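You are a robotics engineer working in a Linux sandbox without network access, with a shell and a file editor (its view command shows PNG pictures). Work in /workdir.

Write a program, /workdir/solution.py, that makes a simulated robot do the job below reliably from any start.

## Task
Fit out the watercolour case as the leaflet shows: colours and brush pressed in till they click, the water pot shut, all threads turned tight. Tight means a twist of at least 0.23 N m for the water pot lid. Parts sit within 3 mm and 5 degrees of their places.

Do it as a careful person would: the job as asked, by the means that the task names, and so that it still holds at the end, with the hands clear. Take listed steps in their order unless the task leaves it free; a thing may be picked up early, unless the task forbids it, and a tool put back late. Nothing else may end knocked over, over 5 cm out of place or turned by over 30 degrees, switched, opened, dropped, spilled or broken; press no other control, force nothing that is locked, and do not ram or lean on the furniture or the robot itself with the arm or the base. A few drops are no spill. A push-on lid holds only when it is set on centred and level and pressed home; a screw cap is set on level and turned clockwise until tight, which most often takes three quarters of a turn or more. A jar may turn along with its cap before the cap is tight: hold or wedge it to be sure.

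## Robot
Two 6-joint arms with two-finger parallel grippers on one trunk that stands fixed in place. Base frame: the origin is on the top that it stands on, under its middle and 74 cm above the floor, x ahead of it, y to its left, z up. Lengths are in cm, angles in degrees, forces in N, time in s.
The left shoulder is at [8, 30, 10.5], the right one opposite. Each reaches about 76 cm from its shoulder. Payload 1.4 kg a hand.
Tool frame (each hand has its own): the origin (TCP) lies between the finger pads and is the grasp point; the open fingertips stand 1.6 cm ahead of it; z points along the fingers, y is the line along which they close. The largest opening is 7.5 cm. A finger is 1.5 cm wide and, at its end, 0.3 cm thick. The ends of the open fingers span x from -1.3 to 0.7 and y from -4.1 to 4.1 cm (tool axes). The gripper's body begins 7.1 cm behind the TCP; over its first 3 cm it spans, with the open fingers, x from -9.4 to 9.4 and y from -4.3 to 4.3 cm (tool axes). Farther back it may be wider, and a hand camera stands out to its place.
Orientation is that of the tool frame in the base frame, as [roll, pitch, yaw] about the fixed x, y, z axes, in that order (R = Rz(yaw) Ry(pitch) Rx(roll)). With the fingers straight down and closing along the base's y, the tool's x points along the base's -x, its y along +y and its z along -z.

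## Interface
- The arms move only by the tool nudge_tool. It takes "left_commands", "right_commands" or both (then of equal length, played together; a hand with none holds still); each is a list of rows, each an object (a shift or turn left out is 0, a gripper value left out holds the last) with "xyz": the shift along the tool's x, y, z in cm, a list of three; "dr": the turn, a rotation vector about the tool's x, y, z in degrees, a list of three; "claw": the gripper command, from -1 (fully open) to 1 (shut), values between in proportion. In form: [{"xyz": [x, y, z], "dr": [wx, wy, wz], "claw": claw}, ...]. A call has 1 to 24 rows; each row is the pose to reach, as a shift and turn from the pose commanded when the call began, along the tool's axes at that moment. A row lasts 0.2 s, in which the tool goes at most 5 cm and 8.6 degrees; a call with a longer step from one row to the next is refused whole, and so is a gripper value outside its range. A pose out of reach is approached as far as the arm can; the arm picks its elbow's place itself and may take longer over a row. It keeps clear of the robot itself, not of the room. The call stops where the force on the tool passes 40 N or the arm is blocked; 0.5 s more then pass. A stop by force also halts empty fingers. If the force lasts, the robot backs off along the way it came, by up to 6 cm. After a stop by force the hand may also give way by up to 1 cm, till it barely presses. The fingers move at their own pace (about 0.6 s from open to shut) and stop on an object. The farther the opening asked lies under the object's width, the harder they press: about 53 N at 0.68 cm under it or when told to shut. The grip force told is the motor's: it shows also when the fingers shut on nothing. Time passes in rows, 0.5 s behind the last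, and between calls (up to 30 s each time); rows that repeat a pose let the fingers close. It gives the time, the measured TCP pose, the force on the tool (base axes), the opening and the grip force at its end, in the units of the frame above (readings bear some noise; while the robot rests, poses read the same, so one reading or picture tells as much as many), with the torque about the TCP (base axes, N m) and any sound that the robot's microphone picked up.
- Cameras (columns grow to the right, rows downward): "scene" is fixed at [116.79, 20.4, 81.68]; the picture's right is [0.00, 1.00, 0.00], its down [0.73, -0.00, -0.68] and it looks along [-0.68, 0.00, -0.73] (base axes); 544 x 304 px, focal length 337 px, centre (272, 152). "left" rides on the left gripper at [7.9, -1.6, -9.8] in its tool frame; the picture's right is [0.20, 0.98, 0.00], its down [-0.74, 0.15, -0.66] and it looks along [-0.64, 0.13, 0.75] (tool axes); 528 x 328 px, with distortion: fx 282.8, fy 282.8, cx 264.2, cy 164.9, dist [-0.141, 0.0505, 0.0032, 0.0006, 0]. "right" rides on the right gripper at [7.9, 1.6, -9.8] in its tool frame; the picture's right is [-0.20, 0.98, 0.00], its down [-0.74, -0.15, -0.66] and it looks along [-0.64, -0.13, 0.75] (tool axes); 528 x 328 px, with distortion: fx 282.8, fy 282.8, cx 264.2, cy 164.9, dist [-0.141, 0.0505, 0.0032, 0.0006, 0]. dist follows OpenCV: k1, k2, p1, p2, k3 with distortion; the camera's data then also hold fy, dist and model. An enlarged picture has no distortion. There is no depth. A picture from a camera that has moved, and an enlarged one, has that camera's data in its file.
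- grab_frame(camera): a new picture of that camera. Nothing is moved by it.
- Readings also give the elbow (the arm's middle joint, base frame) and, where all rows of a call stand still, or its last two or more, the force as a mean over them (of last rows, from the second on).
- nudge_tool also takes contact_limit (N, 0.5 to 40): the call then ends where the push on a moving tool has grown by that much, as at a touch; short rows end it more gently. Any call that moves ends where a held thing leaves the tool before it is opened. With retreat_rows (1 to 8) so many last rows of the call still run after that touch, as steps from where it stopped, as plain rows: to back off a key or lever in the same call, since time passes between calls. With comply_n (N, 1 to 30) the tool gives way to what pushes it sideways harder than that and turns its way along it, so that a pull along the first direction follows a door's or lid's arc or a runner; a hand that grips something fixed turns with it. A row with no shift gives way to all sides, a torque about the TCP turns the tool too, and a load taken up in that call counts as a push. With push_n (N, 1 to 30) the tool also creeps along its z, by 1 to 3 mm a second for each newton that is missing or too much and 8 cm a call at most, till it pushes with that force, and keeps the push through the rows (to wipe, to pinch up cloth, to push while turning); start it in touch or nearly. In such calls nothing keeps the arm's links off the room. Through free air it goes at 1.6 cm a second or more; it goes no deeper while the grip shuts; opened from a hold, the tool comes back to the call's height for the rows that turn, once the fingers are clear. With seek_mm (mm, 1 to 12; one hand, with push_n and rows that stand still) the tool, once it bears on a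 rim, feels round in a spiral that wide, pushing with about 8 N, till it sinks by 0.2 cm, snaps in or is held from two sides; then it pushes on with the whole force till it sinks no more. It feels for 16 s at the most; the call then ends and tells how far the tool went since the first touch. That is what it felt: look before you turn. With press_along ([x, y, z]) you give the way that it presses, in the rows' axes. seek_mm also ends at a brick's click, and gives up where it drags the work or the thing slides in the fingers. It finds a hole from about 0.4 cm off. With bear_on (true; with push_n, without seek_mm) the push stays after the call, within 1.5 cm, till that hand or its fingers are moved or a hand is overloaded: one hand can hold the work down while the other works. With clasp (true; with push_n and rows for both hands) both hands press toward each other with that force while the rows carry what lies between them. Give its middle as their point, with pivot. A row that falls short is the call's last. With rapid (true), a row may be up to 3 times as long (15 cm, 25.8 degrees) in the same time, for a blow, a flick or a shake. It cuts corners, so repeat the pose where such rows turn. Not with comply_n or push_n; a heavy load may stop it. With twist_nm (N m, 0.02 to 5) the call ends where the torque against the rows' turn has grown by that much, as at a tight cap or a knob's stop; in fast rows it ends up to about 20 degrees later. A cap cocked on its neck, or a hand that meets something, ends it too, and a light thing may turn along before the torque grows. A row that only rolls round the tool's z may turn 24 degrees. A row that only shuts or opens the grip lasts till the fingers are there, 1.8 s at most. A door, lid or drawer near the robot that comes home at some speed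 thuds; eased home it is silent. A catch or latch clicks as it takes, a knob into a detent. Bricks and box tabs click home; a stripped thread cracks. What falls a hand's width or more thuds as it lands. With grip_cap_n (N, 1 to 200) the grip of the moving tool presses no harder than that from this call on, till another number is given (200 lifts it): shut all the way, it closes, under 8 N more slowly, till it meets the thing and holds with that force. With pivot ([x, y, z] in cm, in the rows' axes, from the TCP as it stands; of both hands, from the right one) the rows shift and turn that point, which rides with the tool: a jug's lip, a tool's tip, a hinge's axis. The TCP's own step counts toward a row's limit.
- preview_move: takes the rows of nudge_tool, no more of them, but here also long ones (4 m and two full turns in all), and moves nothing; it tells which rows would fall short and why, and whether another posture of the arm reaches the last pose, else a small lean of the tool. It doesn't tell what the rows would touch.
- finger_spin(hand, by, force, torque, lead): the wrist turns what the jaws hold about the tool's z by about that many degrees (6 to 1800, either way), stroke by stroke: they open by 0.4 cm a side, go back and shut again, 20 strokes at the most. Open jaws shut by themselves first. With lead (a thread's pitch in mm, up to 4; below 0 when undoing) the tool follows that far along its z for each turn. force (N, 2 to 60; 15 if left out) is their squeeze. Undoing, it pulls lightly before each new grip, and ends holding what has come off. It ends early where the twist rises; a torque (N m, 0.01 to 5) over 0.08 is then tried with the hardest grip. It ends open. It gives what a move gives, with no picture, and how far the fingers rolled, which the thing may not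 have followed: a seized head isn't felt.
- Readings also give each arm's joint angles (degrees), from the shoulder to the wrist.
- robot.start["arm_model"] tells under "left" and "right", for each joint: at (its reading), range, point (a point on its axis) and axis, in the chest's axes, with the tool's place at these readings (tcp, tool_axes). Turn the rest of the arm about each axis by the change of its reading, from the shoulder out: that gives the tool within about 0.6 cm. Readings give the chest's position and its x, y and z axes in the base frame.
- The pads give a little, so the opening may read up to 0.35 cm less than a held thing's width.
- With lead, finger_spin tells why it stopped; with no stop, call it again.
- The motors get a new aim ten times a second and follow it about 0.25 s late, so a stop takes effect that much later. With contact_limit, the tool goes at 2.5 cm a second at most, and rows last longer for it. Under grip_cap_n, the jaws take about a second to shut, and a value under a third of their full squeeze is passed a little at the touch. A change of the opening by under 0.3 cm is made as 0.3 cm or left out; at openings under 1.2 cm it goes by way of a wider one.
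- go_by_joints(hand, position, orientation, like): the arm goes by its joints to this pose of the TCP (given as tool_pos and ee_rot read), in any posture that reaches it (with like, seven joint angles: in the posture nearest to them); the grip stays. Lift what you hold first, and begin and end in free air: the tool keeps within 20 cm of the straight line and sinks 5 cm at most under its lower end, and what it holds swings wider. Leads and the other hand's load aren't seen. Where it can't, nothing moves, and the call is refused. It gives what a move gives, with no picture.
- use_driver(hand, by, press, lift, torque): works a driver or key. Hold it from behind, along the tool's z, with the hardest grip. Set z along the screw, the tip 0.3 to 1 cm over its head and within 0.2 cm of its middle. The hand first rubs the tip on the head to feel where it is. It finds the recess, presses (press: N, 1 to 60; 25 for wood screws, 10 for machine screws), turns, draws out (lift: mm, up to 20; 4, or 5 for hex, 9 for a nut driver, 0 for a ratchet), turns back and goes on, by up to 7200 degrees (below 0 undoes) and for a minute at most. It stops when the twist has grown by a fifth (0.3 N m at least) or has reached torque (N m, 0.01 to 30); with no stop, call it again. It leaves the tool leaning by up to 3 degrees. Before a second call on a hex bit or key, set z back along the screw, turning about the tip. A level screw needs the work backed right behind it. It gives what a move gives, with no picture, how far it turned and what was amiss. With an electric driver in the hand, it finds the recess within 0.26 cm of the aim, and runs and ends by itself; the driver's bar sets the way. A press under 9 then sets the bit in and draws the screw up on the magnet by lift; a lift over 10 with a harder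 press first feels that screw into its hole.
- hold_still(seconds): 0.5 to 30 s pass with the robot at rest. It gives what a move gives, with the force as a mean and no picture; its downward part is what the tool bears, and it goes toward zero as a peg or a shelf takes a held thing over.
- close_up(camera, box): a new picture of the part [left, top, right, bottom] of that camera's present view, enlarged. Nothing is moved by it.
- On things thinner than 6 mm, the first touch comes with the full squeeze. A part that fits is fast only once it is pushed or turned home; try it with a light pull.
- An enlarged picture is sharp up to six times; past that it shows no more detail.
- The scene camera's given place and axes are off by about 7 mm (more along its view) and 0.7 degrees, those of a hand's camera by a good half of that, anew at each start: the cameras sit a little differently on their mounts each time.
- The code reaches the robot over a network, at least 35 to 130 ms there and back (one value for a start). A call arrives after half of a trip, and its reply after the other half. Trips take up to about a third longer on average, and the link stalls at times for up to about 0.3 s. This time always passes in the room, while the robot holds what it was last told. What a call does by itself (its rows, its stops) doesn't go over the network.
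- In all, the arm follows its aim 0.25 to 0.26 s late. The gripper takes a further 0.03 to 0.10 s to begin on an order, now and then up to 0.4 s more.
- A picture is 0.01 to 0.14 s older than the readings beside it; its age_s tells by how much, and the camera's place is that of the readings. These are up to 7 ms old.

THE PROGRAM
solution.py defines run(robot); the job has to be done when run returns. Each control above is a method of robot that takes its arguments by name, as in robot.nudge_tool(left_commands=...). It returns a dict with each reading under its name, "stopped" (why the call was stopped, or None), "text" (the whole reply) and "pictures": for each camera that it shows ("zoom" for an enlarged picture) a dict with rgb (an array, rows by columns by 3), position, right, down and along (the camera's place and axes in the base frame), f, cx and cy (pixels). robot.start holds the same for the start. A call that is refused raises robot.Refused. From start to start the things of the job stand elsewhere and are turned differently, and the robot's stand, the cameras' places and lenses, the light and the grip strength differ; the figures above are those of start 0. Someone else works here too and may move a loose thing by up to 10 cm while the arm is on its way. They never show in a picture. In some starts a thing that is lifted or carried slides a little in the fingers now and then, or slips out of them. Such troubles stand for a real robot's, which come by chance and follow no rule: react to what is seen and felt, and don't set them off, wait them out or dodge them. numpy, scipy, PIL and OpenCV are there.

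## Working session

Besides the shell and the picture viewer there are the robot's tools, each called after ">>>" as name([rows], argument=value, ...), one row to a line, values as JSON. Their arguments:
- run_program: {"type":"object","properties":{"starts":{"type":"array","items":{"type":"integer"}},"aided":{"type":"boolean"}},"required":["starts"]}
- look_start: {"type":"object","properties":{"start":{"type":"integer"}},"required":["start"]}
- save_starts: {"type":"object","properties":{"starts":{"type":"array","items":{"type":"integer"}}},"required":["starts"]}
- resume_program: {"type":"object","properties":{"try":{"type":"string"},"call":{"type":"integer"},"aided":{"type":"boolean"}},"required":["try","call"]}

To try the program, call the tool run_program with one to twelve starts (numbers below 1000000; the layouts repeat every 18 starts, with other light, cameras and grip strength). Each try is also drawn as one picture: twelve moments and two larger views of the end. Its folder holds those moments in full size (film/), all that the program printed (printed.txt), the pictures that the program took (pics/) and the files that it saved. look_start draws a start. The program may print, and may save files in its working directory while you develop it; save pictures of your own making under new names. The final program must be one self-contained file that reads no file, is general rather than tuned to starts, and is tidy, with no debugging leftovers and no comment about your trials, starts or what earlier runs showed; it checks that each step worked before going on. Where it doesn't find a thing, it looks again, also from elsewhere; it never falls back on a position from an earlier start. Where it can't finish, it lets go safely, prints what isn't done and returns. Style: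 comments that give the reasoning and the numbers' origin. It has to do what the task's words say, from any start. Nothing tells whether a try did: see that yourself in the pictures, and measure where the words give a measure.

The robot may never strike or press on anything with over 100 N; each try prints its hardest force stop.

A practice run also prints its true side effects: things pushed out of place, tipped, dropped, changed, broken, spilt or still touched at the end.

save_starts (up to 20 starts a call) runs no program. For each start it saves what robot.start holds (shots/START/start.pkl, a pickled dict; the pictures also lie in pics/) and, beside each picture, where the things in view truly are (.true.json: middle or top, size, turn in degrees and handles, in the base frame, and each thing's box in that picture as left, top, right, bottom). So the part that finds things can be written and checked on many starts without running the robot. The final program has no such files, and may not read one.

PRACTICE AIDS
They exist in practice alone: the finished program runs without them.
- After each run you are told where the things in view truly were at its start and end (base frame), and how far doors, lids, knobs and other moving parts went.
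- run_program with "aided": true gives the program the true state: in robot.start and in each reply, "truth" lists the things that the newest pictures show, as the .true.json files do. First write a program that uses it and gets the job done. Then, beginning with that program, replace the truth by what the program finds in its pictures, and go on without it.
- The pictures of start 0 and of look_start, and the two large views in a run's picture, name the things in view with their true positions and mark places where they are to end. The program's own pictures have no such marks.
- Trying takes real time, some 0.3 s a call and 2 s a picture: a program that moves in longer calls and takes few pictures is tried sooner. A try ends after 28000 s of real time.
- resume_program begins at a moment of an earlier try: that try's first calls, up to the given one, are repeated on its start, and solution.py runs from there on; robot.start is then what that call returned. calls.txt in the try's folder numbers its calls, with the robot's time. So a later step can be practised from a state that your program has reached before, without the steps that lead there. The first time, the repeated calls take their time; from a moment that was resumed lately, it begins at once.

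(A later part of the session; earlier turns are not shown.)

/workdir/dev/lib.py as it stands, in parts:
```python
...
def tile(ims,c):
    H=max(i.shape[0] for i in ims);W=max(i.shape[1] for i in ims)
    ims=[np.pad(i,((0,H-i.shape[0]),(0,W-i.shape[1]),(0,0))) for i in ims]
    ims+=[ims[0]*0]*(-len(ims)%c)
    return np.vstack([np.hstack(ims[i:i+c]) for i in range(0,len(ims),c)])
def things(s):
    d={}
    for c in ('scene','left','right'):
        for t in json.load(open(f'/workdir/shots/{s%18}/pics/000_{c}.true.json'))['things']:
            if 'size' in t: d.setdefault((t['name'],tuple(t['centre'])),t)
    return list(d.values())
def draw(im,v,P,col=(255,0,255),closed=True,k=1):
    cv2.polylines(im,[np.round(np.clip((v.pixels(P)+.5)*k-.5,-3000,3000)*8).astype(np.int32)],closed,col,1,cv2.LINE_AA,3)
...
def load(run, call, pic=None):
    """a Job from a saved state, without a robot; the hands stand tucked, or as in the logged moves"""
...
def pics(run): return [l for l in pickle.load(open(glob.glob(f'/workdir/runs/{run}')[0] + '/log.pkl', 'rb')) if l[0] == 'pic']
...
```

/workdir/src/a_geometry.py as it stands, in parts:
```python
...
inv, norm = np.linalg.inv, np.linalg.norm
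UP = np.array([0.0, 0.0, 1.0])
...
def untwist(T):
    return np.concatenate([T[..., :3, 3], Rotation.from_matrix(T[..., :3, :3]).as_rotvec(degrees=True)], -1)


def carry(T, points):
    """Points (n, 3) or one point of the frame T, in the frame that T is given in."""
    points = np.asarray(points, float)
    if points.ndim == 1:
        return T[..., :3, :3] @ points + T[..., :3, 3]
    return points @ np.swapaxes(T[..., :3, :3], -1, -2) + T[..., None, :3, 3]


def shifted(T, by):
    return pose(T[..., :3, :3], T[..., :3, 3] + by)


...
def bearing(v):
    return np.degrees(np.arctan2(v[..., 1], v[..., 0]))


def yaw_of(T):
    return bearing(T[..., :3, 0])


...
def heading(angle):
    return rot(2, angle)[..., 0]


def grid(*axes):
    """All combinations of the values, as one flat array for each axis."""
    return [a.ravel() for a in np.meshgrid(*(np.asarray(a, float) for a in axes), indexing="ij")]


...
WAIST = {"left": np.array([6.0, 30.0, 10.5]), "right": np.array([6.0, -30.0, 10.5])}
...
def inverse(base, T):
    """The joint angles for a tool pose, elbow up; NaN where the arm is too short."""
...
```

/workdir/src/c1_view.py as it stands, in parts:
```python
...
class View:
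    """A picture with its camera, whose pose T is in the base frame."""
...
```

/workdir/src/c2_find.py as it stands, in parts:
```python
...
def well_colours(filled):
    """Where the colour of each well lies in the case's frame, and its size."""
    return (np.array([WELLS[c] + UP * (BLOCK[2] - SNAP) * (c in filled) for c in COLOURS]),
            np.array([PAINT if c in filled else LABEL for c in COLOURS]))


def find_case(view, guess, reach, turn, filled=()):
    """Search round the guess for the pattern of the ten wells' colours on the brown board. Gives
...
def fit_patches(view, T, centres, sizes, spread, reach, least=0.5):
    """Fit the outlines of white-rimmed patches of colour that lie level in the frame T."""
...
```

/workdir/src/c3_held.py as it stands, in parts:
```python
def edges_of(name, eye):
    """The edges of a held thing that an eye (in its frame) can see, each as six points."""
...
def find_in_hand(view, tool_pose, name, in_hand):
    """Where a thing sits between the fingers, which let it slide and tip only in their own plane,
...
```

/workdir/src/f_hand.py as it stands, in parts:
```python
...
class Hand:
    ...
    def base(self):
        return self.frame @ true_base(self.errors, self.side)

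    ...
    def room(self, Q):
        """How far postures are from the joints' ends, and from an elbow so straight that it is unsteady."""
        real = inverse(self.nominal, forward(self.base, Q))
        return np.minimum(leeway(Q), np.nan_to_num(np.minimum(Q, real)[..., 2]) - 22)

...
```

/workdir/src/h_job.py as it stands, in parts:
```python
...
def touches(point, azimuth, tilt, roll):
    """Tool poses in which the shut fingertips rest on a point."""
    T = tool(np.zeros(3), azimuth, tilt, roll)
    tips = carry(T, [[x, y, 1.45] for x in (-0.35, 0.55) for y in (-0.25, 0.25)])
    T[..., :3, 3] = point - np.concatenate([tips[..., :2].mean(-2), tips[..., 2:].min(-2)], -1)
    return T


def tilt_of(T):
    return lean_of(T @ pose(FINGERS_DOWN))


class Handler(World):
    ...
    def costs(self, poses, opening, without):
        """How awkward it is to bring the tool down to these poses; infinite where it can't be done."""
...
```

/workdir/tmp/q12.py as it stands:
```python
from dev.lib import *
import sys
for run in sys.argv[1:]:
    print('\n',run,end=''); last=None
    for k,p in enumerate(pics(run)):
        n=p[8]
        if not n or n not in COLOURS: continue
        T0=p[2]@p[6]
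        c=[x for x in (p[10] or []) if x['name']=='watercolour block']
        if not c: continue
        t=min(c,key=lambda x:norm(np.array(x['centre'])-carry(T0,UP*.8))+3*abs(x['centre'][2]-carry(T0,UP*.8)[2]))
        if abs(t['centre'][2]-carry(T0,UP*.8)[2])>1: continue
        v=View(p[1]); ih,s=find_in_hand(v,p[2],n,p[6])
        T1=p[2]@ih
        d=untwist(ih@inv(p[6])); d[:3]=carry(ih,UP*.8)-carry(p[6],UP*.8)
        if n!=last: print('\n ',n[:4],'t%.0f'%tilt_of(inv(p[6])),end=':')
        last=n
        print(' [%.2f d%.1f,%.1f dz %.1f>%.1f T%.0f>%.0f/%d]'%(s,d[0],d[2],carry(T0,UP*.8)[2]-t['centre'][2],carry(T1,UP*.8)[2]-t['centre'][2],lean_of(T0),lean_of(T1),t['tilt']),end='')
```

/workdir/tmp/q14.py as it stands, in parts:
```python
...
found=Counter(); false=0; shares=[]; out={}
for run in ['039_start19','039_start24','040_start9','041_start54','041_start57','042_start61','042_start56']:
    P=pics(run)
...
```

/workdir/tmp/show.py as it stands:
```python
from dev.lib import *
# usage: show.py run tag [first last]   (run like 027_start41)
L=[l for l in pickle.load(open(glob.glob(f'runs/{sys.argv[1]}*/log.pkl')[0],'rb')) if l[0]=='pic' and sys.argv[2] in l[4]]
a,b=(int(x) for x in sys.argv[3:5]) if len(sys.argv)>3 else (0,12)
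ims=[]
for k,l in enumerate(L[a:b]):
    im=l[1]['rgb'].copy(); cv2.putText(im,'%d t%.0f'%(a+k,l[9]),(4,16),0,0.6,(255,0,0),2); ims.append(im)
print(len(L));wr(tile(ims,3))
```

>>> run_program(starts=[66,69,64,58], aided=true)

```text
start 66: the program ran to its end; ended at 704 s after 559 calls; force stops 0; side effects: none; picture: runs/044_start66/film.png
truly, at the start (base frame, cm): watercolour case middle [49.1, 33.9, 1.5], turned 70.0 degrees; water pot middle [56.2, 57.6, 2.2], turned 36.0 degrees; watercolour block middle [35.4, 16.2, 0.8], turned 56.0 degrees; watercolour block middle [20.7, 11.4, 0.8], turned 53.0 degrees; watercolour block middle [21.7, 32.4, 0.8], turned 77.0 degrees; watercolour block middle [70.4, 50.8, 0.8], turned 31.0 degrees; watercolour block middle [80.2, 47.3, 0.8], turned 78.0 degrees; watercolour block middle [40.6, 12.9, 0.8], turned 20.0 degrees; watercolour block middle [31.5, 22.7, 0.8], turned 57.0 degrees; watercolour block middle [70.8, 41.1, 0.8], turned 43.0 degrees; watercolour block middle [30.1, 1.1, 0.8], turned -6.0 degrees; water pot lid middle [66.5, 56.9, 0.7], turned -145.0 degrees; travel brush middle [40.8, 51.4, 1.8], turned 57.0 degrees; brush rest middle [40.4, 50.9, 0.9], turned 57.0 degrees; watercolour leaflet middle [29.4, 66.7, 13.3], turned 49.0 degrees
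truly, at the end (base frame, cm): watercolour case middle [49.0, 34.0, 1.5], turned 70.0 degrees; water pot middle [56.2, 57.6, 2.2], turned 36.0 degrees; watercolour block middle [41.1, 25.3, 1.9], turned -110.0 degrees; watercolour block middle [42.5, 29.0, 1.9], turned 70.0 degrees; watercolour block middle [43.8, 32.6, 1.9], turned 70.0 degrees; watercolour block middle [45.2, 36.3, 1.9], turned 70.0 degrees; watercolour block middle [46.6, 39.9, 1.9], turned 71.0 degrees; watercolour block middle [80.2, 47.3, 0.8], turned 78.0 degrees; watercolour block middle [47.4, 27.2, 1.9], turned 71.0 degrees; watercolour block middle [48.7, 30.8, 1.9], turned 70.0 degrees; watercolour block middle [50.1, 34.5, 1.9], turned 70.0 degrees; watercolour block middle [51.4, 38.1, 1.9], turned 70.0 degrees; water pot lid middle [66.5, 56.9, 0.7], turned -145.0 degrees; travel brush middle [54.3, 32.0, 2.7], turned 71.0 degrees; brush rest middle [40.4, 50.9, 0.9], turned 57.0 degrees; watercolour leaflet middle [29.4, 66.7, 13.3], turned 49.0 degrees
truly, parts that move: etching press drive gear turns from 0 (shut) to 360 (open) degrees: 0 at the start, 0 to 0 on the way, 0 at the end

== 0 0 survey . 34 search purple == 55 57 purple . 55 pick r21 t10 . 58 search purple . 60 pick r23 t10 == 91 93 pink . 91 drag pink [70. 51.] t48 [-12.  -2.] . 102 pick r56 t30 . 105 search pink . 107 pick r59 t35 . 116 set_down pink . 123 pick r28 t5 == 151 170 red . 151 pick r16 t5 == 176 198 orange . 176 pick r24 t5 == 207 236 yellow . 207 pick r33 t0click_in: the yellow doesn't go into its place
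 == 246 289 black . 246 pick r38 t15 == 285 331 brown . 285 drag brown [71. 41.] t42 [-9. -8.] . 297 pick r56 t30 . 300 pick r57 t35 == 336 396 green . 336 pick r26 t10 . 375 press_on_top   STOP 384 451.4 stopped in row 2 (left hand): the arm was blocked (hand on something outside); the commanded pose is now the measured one
click_in: the green doesn't click
 . 388 pick r43 t10  . slid 399 green [ 0.53  0.   -0.1  -0.   13.   -0.  ]
 == 412 481 teal . 412 pick r39 t10 == 437 509 blueclick_in: the blue is out of reach
click_in: the blue is out of reach
click_in: the blue is out of reach
click_in: the blue is out of reach
 == 452 543 blueclick_in: the blue is out of reach
click_in: the blue is out of reach
click_in: the blue is out of reach
click_in: the blue is out of reach
 == 468 570 brush . 468 pick r40 t25
== 501 605 ready_other_handready_other_hand: the hand's camera does not find the case
ready_other_hand: the hand's camera does not find the case
ready_other_hand: the hand's camera does not find the case
ready_other_hand: the hand's camera does not find the case

== 557 702 clear_offNot in place: blue, shut pot
calls 559 cpu 62

start 69: the program ran to its end; ended at 797 s after 585 calls; force stops 0; side effects: none; picture: runs/044_start69/film.png
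truly, at the start (base frame, cm): watercolour case middle [48.3, 27.1, 1.5], turned 63.0 degrees; water pot middle [55.7, 50.7, 2.2], turned 52.0 degrees; watercolour block middle [37.5, 5.9, 0.8], turned 33.0 degrees; watercolour block middle [19.3, 8.9, 0.8], turned 61.0 degrees; watercolour block middle [22.9, 12.8, 0.8], turned 79.0 degrees; watercolour block middle [71.1, 35.0, 0.8], turned 64.0 degrees; watercolour block middle [25.2, 21.4, 0.8], turned 56.0 degrees; watercolour block middle [71.9, 47.0, 0.8], turned 31.0 degrees; watercolour block middle [30.2, 4.2, 0.8], turned 50.0 degrees; watercolour block middle [32.3, 12.0, 0.8], turned 73.0 degrees; watercolour block middle [62.0, 45.7, 0.8], turned 58.0 degrees; watercolour block middle [28.8, 16.6, 0.8], turned 24.0 degrees; water pot lid middle [63.3, 58.0, 0.7], turned -149.0 degrees; travel brush middle [38.4, 39.7, 1.8], turned 40.0 degrees; watercolour leaflet middle [30.4, 53.5, 13.3], turned 47.0 degrees; brush rest middle [37.9, 39.3, 0.9], turned 40.0 degrees
truly, at the end (base frame, cm): watercolour case middle [48.3, 27.1, 1.5], turned 63.0 degrees; water pot middle [50.6, 37.2, 3.8], turned -112.0 degrees; watercolour block middle [39.4, 19.4, 1.9], turned 63.0 degrees; watercolour block middle [41.2, 22.9, 1.9], turned 63.0 degrees; watercolour block middle [43.0, 26.3, 1.9], turned -117.0 degrees; watercolour block middle [44.8, 29.8, 1.9], turned 63.0 degrees; watercolour block middle [46.5, 33.3, 1.9], turned 63.0 degrees; watercolour block middle [44.1, 17.0, 1.9], turned -119.0 degrees; watercolour block middle [45.8, 20.5, 1.9], turned -118.0 degrees; watercolour block middle [47.6, 24.0, 1.9], turned 62.0 degrees; watercolour block middle [49.4, 27.4, 1.9], turned 63.0 degrees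; watercolour block middle [51.2, 30.9, 1.9], turned 62.0 degrees; water pot lid middle [50.6, 37.2, 5.9], turned -92.0 degrees; travel brush middle [53.2, 24.4, 2.7], turned 63.0 degrees; watercolour leaflet middle [28.1, 56.6, 13.3], turned 38.0 degrees; brush rest middle [37.9, 39.3, 0.9], turned 40.0 degrees

== 0 0 survey == 35 49 purple . 35 pick r21 t5 == 63 83 pink . 63 drag pink [71. 35.] t48 [-11.   5.] . 73 drag pink [60. 40.] t30 [-10.   6.] . 76 drag pink [63. 38.] t30 [-10.   6.] . 86 pick r48 t20 . 89 pick r50 t20 == 111 142 red . 111 pick r24 t5 == 136 173 orange . 136 pick r25 t0 == 160 203 yellow . 160 pick r40 t5 == 189 236 black . 189 pick r26 t15 == 215 266 brown . 215 drag brown [62. 46.] t51 [-12.   1.] . 222 pick r47 t30 . 225 pick r49 t35 . 232 set_down brown . 239 pick r25 t10 == 267 332 green . 267 pick r32 t10 == 291 358 teal . 291 pick r35 t0 == 318 392 blue . 320 ease_leaflet_back  . 328 drag blue [71. 47.] t48 [-12.  -3.] . 342 pick r56 t30 . 345 pick r59 t35 . 355 set_down blue . 362 pick r31 t5 == 386 495 brush . 386 pick r33 t25
== 417 529 ready_other_hand . 458 look_at_case 
== 460 598 shut_pot . 460 pick r54 t25 . 470 set_down pot . 477 pick r64 t45 . 487 set_down lid . 494 pick r31 t0 . 534 tighten  0.07 0.20 0.28 0.33 0.43
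== 551 752 seat_pot . 551 set_down shut pot . 558 pick r25 t15 . 569 look_at_case  0.84,-0.04,-0.01,-0.18
== 584 794 clear_offAll parts are in place.
calls 585 cpu 48

start 64: the program ran to its end; ended at 591 s after 461 calls; force stops 0; side effects: none; picture: runs/044_start64/film.png
truly, at the start (base frame, cm): watercolour case middle [21.6, -17.0, 1.5], turned -98.0 degrees; water pot middle [29.6, -38.1, 2.2], turned -82.0 degrees; watercolour block middle [13.3, 1.9, 0.8], turned -84.0 degrees; watercolour block middle [33.0, 16.5, 0.8], turned -46.0 degrees; watercolour block middle [37.1, -4.1, 0.8], turned -85.0 degrees; watercolour block middle [11.9, -46.4, 0.8], turned -63.0 degrees; watercolour block middle [34.5, 8.0, 0.8], turned -118.0 degrees; watercolour block middle [19.6, -56.1, 0.8], turned -66.0 degrees; watercolour block middle [9.0, 6.6, 0.8], turned -57.0 degrees; watercolour block middle [19.8, 5.8, 0.8], turned -61.0 degrees; watercolour block middle [22.7, -41.1, 0.8], turned -115.0 degrees; watercolour block middle [17.5, 11.5, 0.8], turned -127.0 degrees; water pot lid middle [32.4, -49.4, 0.7], turned 117.0 degrees; travel brush middle [35.2, -18.2, 1.8], turned -95.0 degrees; brush rest middle [35.2, -17.6, 0.9], turned -95.0 degrees; watercolour leaflet middle [54.0, -12.3, 13.3], turned -95.0 degrees
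truly, at the end (base frame, cm): watercolour case middle [21.6, -17.0, 1.5], turned -98.0 degrees; water pot middle [22.8, -27.3, 3.8], turned 154.0 degrees; watercolour block middle [27.5, -6.8, 1.9], turned -98.0 degrees; watercolour block middle [26.9, -10.7, 1.9], turned -98.0 degrees; watercolour block middle [26.4, -14.5, 1.9], turned -98.0 degrees; watercolour block middle [25.9, -18.4, 1.9], turned 82.0 degrees; watercolour block middle [25.3, -22.3, 1.9], turned -97.0 degrees; watercolour block middle [22.3, -6.1, 1.9], turned 82.0 degrees; watercolour block middle [21.8, -10.0, 1.9], turned -98.0 degrees; watercolour block middle [21.3, -13.8, 1.9], turned -97.0 degrees; watercolour block middle [20.7, -17.7, 1.9], turned 82.0 degrees; watercolour block middle [20.2, -21.6, 1.9], turned -99.0 degrees; water pot lid middle [22.8, -27.3, 5.9], turned -30.0 degrees; travel brush middle [16.1, -16.1, 2.7], turned -99.0 degrees; brush rest middle [35.2, -17.6, 0.9], turned -95.0 degrees; watercolour leaflet middle [54.0, -12.3, 13.3], turned -95.0 degrees
truly, parts that move: etching press drive gear turns from 0 (shut) to 360 (open) degrees: 0 at the start, 0 to 0 on the way, 0 at the end

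== 0 0 survey == 37 41 purple . 37 pick r47 t15 == 64 75 pink . 64 pick r18 t5 == 88 107 red . 88 pick r40 t5 == 117 136 orange . 117 pick r54 t25 == 152 175 yellow . 152 pick r32 t0 == 177 203 black . 177 pick r43 t5  . slid 191 black [0.08 0.   0.01 0.   4.   0.  ]
 . 206 press_on_top  == 215 245 brown . 215 pick r20 t5 == 238 276 green . 238 pick r38 t0 == 264 304 teal . 264 drag teal [9. 6.] t36 [ 2. -2.] . 271 pick r35 t5 == 292 335 blue . 292 pick r30 t0 == 316 366 brush . 316 pick r32 t0
== 343 391 ready_other_hand . 366 look_at_case 
== 368 439 shut_pot . 368 pick r33 t0 . 412 tighten  0.05 0.19 0.27 0.33 0.40
== 428 551 seat_pot . 428 set_down shut pot . 436 pick r28 t5 0.66,0.02,-0.05,-0.17
== 460 589 clear_offAll parts are in place.
calls 461 cpu 33

start 58: the program ran to its end; ended at 715 s after 552 calls; force stops 0; side effects: none; picture: runs/044_start58/film.png
truly, at the start (base frame, cm): watercolour case middle [41.1, -40.9, 1.5], turned -48.0 degrees; water pot middle [62.4, -45.9, 2.2], turned -58.0 degrees; watercolour block middle [25.2, -27.8, 0.8], turned -57.0 degrees; watercolour block middle [19.5, -13.4, 0.8], turned -46.0 degrees; watercolour block middle [22.0, -17.1, 0.8], turned -20.0 degrees; watercolour block middle [46.0, -62.8, 0.8], turned -50.0 degrees; watercolour block middle [35.2, -18.6, 0.8], turned -35.0 degrees; watercolour block middle [63.8, -66.5, 0.8], turned -70.0 degrees; watercolour block middle [14.9, -35.7, 0.8], turned -18.0 degrees; watercolour block middle [31.0, -25.0, 0.8], turned -40.0 degrees; watercolour block middle [42.2, -60.3, 0.8], turned -46.0 degrees; watercolour block middle [15.8, -24.7, 0.8], turned -99.0 degrees; water pot lid middle [65.6, -55.9, 0.7], turned 170.0 degrees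; travel brush middle [44.6, -27.9, 1.8], turned -40.0 degrees; etching press drive gear middle [44.0, 29.8, 7.0], turned to 0.0 degrees (shut 0.0, open 360.0); etching press roller middle [59.1, 45.0, 16.3], turned to 0.0 degrees (shut 0.0, open 360.0)
truly, at the end (base frame, cm): watercolour case middle [41.1, -40.9, 1.5], turned -48.0 degrees; water pot middle [49.8, -46.7, 3.8], turned -148.0 degrees; watercolour block middle [37.1, -29.9, 1.9], turned -48.0 degrees; watercolour block middle [39.7, -32.8, 1.9], turned -48.0 degrees; watercolour block middle [42.3, -35.7, 1.9], turned -48.0 degrees; watercolour block middle [44.9, -38.6, 1.9], turned -48.0 degrees; watercolour block middle [47.5, -41.5, 1.9], turned -48.0 degrees; watercolour block middle [33.2, -33.4, 1.9], turned -48.0 degrees; watercolour block middle [35.8, -36.3, 1.9], turned 132.0 degrees; watercolour block middle [38.4, -39.2, 1.9], turned -49.0 degrees; watercolour block middle [41.0, -42.1, 1.9], turned -48.0 degrees; watercolour block middle [43.6, -45.0, 1.9], turned 131.0 degrees; water pot lid middle [49.8, -46.7, 5.9], turned 42.0 degrees; travel brush middle [36.8, -44.6, 2.7], turned -48.0 degrees; etching press drive gear middle [44.0, 29.8, 7.0], turned to 0.0 degrees (shut 0.0, open 360.0); brush rest middle [44.1, -27.5, 0.9], turned -40.0 degrees
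truly, parts that move: etching press drive gear turns from 0 (shut) to 360 (open) degrees: 0 at the start, 0 to 0 on the way, 0 at the end; etching press roller turns from 0 (shut) to 360 (open) degrees: 0 at the start, 0 to 0 on the way, 0 at the end

== 0 0 survey == 39 44 purple . 39 pick r32 t10 == 65 77 pink . 65 pick r51 t20 == 101 118 red . 101 pick r20 t5 == 127 147 orange . 127 pick r21 t0 == 149 173 yellow . 149 pick r19 t5 == 172 197 black . 172 pick r11 t15  . slid 182 black [ -0.47   0.    -0.25   0.   -18.     0.  ]
click_in: the hand has no room at the place of the black
 . 185 set_down black  . slid 188 black [ 0.54 -0.02  0.29  0.   20.   -0.  ]
 . 192 pick r28 t10 == 217 254 brown . 217 pick r47 t15 == 251 291 green . 251 pick r26 t0 == 275 317 teal . 275 pick r10 t10 == 309 357 blue . 309 drag blue [ 64. -66.] t51 [-10.   6.] . 321 pick r56 t40 . 323 pick r59 t40 . 337 set_down blue  . slid 340 blue [ 0.47  0.1  -0.23 -0.   18.   -0.  ]
 . 347 pick r28 t0  . slid 358 blue [ 0.21  0.04  0.04 -0.    5.   -0.  ]
 == 368 433 brush . 368 pick r38 t5
== 401 465 ready_other_hand . 425 look_at_case 
== 427 513 shut_pot . 427 pick r58 t35 . 438 set_down pot . 445 pick r65 t45 . 456 set_down lid . 465 pick r31 t0 . 502 tighten  0.05 0.20 0.28 0.38
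== 517 672 seat_pot . 517 set_down shut pot . 524 pick r25 t20 . 535 look_at_case  0.84,0.22,-0.07,-0.25
== 551 712 clear_offAll parts are in place.
calls 552 cpu 38
```

```bash
cd /workdir && cat > tmp/q17.py <<'EOF'
from dev.lib import *
w=load('044_start66',437)
T=w.things['blue']; at=T[:3,3]; print(at,yaw_of(T),norm((at-WAIST['left'])[:2]),'base',w.hand.base[:3,3],'case',w.things['case'][:3,3])
b=bearing(at-WAIST['left'])
for d in (0.8,0.4,0,-0.4,-0.8):
    az,tilt,roll=grid(b+np.arange(-10,11,5),np.arange(60,74,1.5),[-90,90])
    P=touches(at+1.6*UP+d*heading(b),az,tilt,roll); c=w.costs(P,0,['blue'])
    Q=inverse(w.hand.base,P); ok=w.hand.room(Q)>2
    print(d,np.isfinite(c).sum(),'tilts',np.unique(tilt[np.isfinite(c)]),'reach only',np.unique(tilt[ok]),'up',np.unique(tilt[w.hand.room(inverse(w.hand.base,shifted(P,4*UP)))>2]))
for run,tag,near in (('041_start54','blue',(80,40)),):
    for p in [p for p in pics(run) if p[4]==tag][:4]:
        t=min((x for x in p[10] if x['name']=='watercolour block'),key=lambda x:norm(np.array(x['centre'][:2])-near)); print(p[9],t['centre'],t['yaw'])
EOF
./py tmp/q17.py; ./py tmp/q12.py 044_start58 044_start66 | sed 's/-0.0/0/g; s/0\.0\b/0/g; s/0\././g' | grep -E 'start|/[5-9]\]|/[1-9][0-9]\]|>[4-9]/|>[1-9][0-9]/' | cut -c1-330; ./py tmp/show.py 044_start66 ready 0 6
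```

```text
[80.24 47.18  0.  ] 77.10354991569515 76.20193806872543 base [ 5.65 29.98 10.51] case [49.14 33.92  0.1 ]
0.8 12 tilts [69.  70.5 72. ] reach only [67.5 69.  70.5 72.  73.5] up [69.  70.5 72.  73.5]
0.4 20 tilts [67.5 69.  70.5 72. ] reach only [66.  67.5 69.  70.5 72.  73.5] up [67.5 69.  70.5 72.  73.5]
0 27 tilts [66.  67.5 69.  70.5 72. ] reach only [64.5 66.  67.5 69.  70.5 72.  73.5] up [66.  67.5 69.  70.5 72.  73.5]
-0.4 40 tilts [63.  64.5 66.  67.5 69.  70.5 72. ] reach only [61.5 63.  64.5 66.  67.5 69.  70.5 72.  73.5] up [63.  64.5 66.  67.5 69.  70.5 72.  73.5]
-0.8 49 tilts [61.5 63.  64.5 66.  67.5 69.  70.5 72. ] reach only [60.  61.5 63.  64.5 66.  67.5 69.  70.5 72.  73.5] up [61.5 63.  64.5 66.  67.5 69.  70.5 72.  73.5]
400.4 [81.0, 39.8, 0.8] 73.0
420.6 [79.7, 39.8, 0.8] 73.0
434.1 [76.0, 33.5, 0.8] 78.0
455.8 [66.0, 30.9, 0.8] 97.0
 044_start58
  blac t15: [.72 d-.2,-.2 dz -.1>0 T1>17/1] [.72 d.3,.2 dz 0>0 T1>20/19] [.79 d.1,0 dz -.1>-.2 T1>1/1] [.78 d0,0 dz 0>0 T1>1/2]
  blue t39: [.64 d.3,0 dz 0>-.1 T1>18/1] [.61 d0,0 dz -.1>-.1 T10>10/8] [.67 d.1,0 dz -.1>-.1 T1>5/0] [.68 d0,0 dz -.1>-.1 T0>0/5]
 044_start66
  gree t10: [.65 d.2,.1 dz 0>-.1 T0>1/1] [.67 d0,0 dz 0>0 T0>1/1] [.67 d0,0 dz -.1>-.1 T0>0/2] [.67 d0,0 dz -.1>-.1 T1>1/2] [.61 d.4,0 dz -.1>-.2 T0>13/13] [.66 d0,0 dz -.1>-.1 T0>0/1]
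12
```

View /workdir/tmp/a.png

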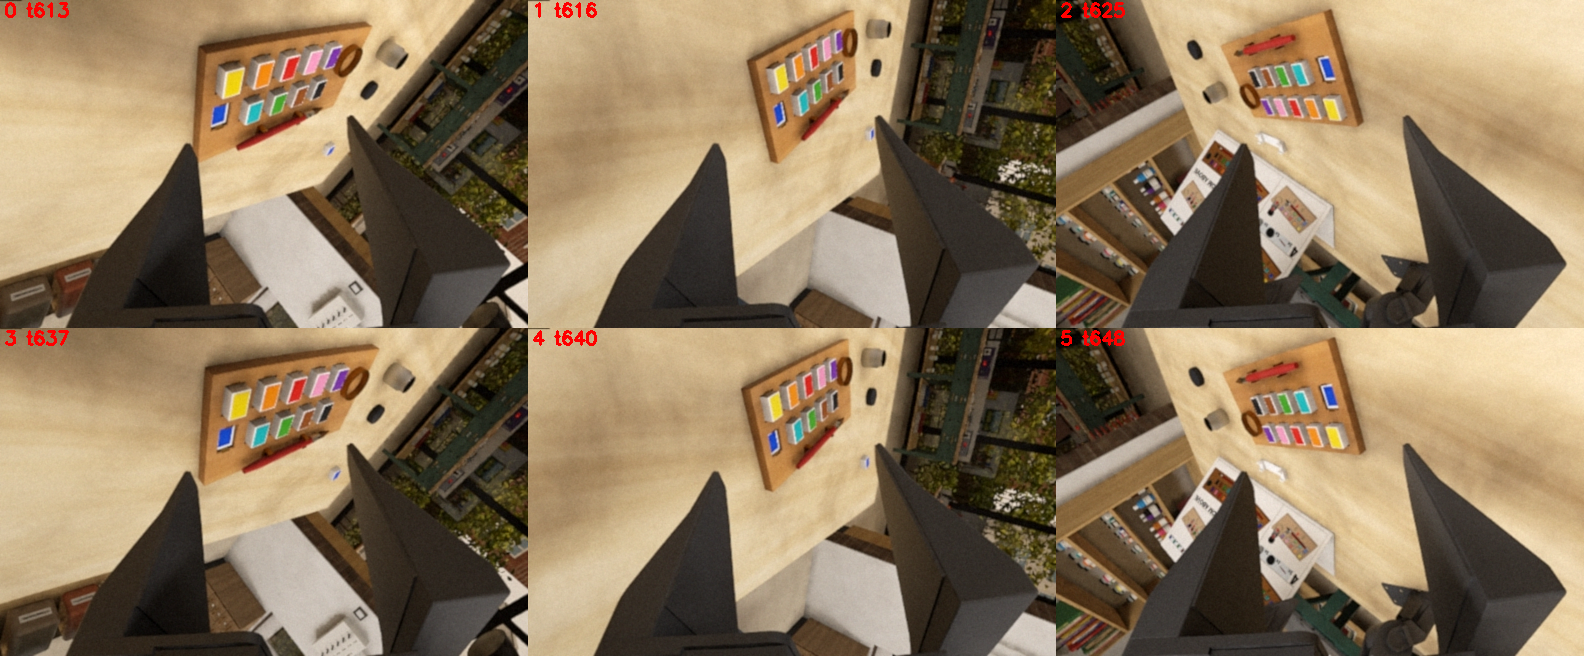

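```bash
cd /workdir && cat > tmp/q13.py <<'EOF'
from dev.lib import *
for run in ('044_start66','044_start69','040_start9'):
  P=[p for p in pics(run) if 'ready' in p[4]]
  for k,p in enumerate(P[:3 if run=='044_start66' else 9]):
    v=View(p[1]); last=p[5]['case']; seated=p[7]
    case,score=find_case(v,last,14,30,seated)
    f=fit_patches(v,case,*well_colours(seated),(1.5,1.5,1.5,5,5,5),9)
    s=v.eye-case[:3,3]
    print(run[4:],k,'score %.1f share %.2f'%(score,f.share),'slant %.0f dist %.0f'%(np.degrees(np.arccos(s[2]/norm(s))),norm(s)),untwist(inv(last)@case)[[0,1,5]].round(1),untwist(inv(last)@f.T).round(1))
ims=[]
for run,tag,j in (('044_start58','black',0),('044_start58','blue',0),('044_start66','green',4)):
    P=[p for p in pics(run) if p[4]==tag and p[8]==tag]
    p=P[j]; v=View(p[1]); ih,s=find_in_hand(v,p[2],tag,p[6]); print(s,untwist(ih@inv(p[6])),tilt_of(inv(p[6])))
    K=5; im=cv2.resize(v.rgb,None,fx=K,fy=K,interpolation=cv2.INTER_CUBIC)
    for H,col in ((p[6],(255,0,255)),(ih,(0,255,0))):
        for e in edges_of(tag,carry(inv(p[2]@H),v.eye)): draw(im,v,carry(p[2]@H,e),col,False,K)
    ims.append(im[95*K:195*K,210*K:320*K])
wr(tile(ims,3))
EOF
./py tmp/q13.py | cut -c1-200
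```

```text
start66 0 score 4.4 share 0.20 slant 59 dist 43 [  3.   -2.3 -12.5] [  1.8  -1.5  -0.1   1.9   4.1 -11.6]
start66 1 score 4.1 share 0.21 slant 61 dist 52 [ 4.3 -2.2 -7.5] [ 2.9 -1.3  0.6  0.6  0.5 -5.6]
start66 2 score 4.3 share 0.16 slant 59 dist 52 [ 5.3  0.7 -5. ] [ 4.   1.1  0.1  3.5  1.5 -2.5]
start69 0 score 5.0 share 0.46 slant 55 dist 38 [-2.7  0.8  0. ] [-0.9 -0.3 -2.3  0.4  3.1  2.2]
start69 1 score 6.3 share 0.82 slant 41 dist 29 [-1.6 -0.4  0. ] [-0.5 -0.1 -1.8  1.2  2.2  2.7]
start69 2 score 8.6 share 0.56 slant 55 dist 38 [0.5 0.7 5. ] [ 0.3  0.5 -0.1 -0.  -0.3  2.5]
start69 3 score 8.0 share 0.53 slant 56 dist 48 [0.7 0.4 2.5] [ 0.9  0.2 -0.2  0.1 -0.3  1.5]
start69 4 score 8.1 share 0.39 slant 55 dist 48 [-0.4 -0.2  0. ] [ 0.  -0.1 -0.3  0.2 -0.1  1.5]
start69 5 score 7.8 share 0.35 slant 59 dist 49 [-0.2  0.4  0. ] [ 0.3  0.2 -0.4 -0.1  0.3  0.8]
start69 6 score 8.1 share 0.45 slant 59 dist 41 [0.2 0.5 0. ] [ 0.3  0.5 -0.3  0.1  0.8  0.6]
start69 7 score 8.1 share 0.29 slant 59 dist 49 [0.2 0.5 0. ] [ 0.2  0.3 -0.2 -0.1  0.5  0.8]
start69 8 score 8.3 share 0.58 slant 59 dist 32 [-0.4  0.7  0. ] [ 0.2  0.5 -0.5 -0.1  0.2  0.8]
start9 0 score 8.2 share 0.60 slant 58 dist 41 [2.  0.7 7.5] [ 1.6  0.6  0.2 -1.5 -1.5  3.5]
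start9 1 score 8.2 share 0.59 slant 58 dist 48 [0.9 0.8 5. ] [ 0.8  0.7 -0.  -0.7 -1.   3.3]
start9 2 score 8.4 share 0.50 slant 58 dist 41 [ 0.6 -0.  -2.5] [ 0.6  0.  -0.1  0.3  0.3  1. ]
start9 3 score 8.5 share 0.55 slant 57 dist 33 [1.5 0.8 2.5] [ 0.9  0.6  0.1 -0.4 -0.3  0.7]
start9 4 score 8.6 share 0.47 slant 56 dist 49 [0.3 0.3 2.5] [ 0.4  0.5 -0.2  0.1  0.2  0.9]
start9 5 score 8.8 share 0.56 slant 55 dist 39 [ 0.6 -0.   2.5] [ 0.4  0.4 -0.   0.1 -0.3  0.8]
start9 6 score 8.6 share 0.62 slant 50 dist 40 [-0.   0.   2.5] [ 0.2  0.2 -0.2  0.3 -0.   0.6]
start9 7 score 5.5 share 0.53 slant 33 dist 26 [ 0.   0.6 -2.5] [-0.1  0.   0.   0.1 -0.1 -0.2]
0.7208895175171751 [  0.23  -0.    -0.     0.   -18.     0.  ] 15.032736083571184
0.6357464790755752 [-0.17  0.1   0.12 -0.   18.   -0.  ] 39.39034194285507
0.610711973306068 [-0.03  0.    0.02 -0.   13.   -0.  ] 10.147130667030446
```

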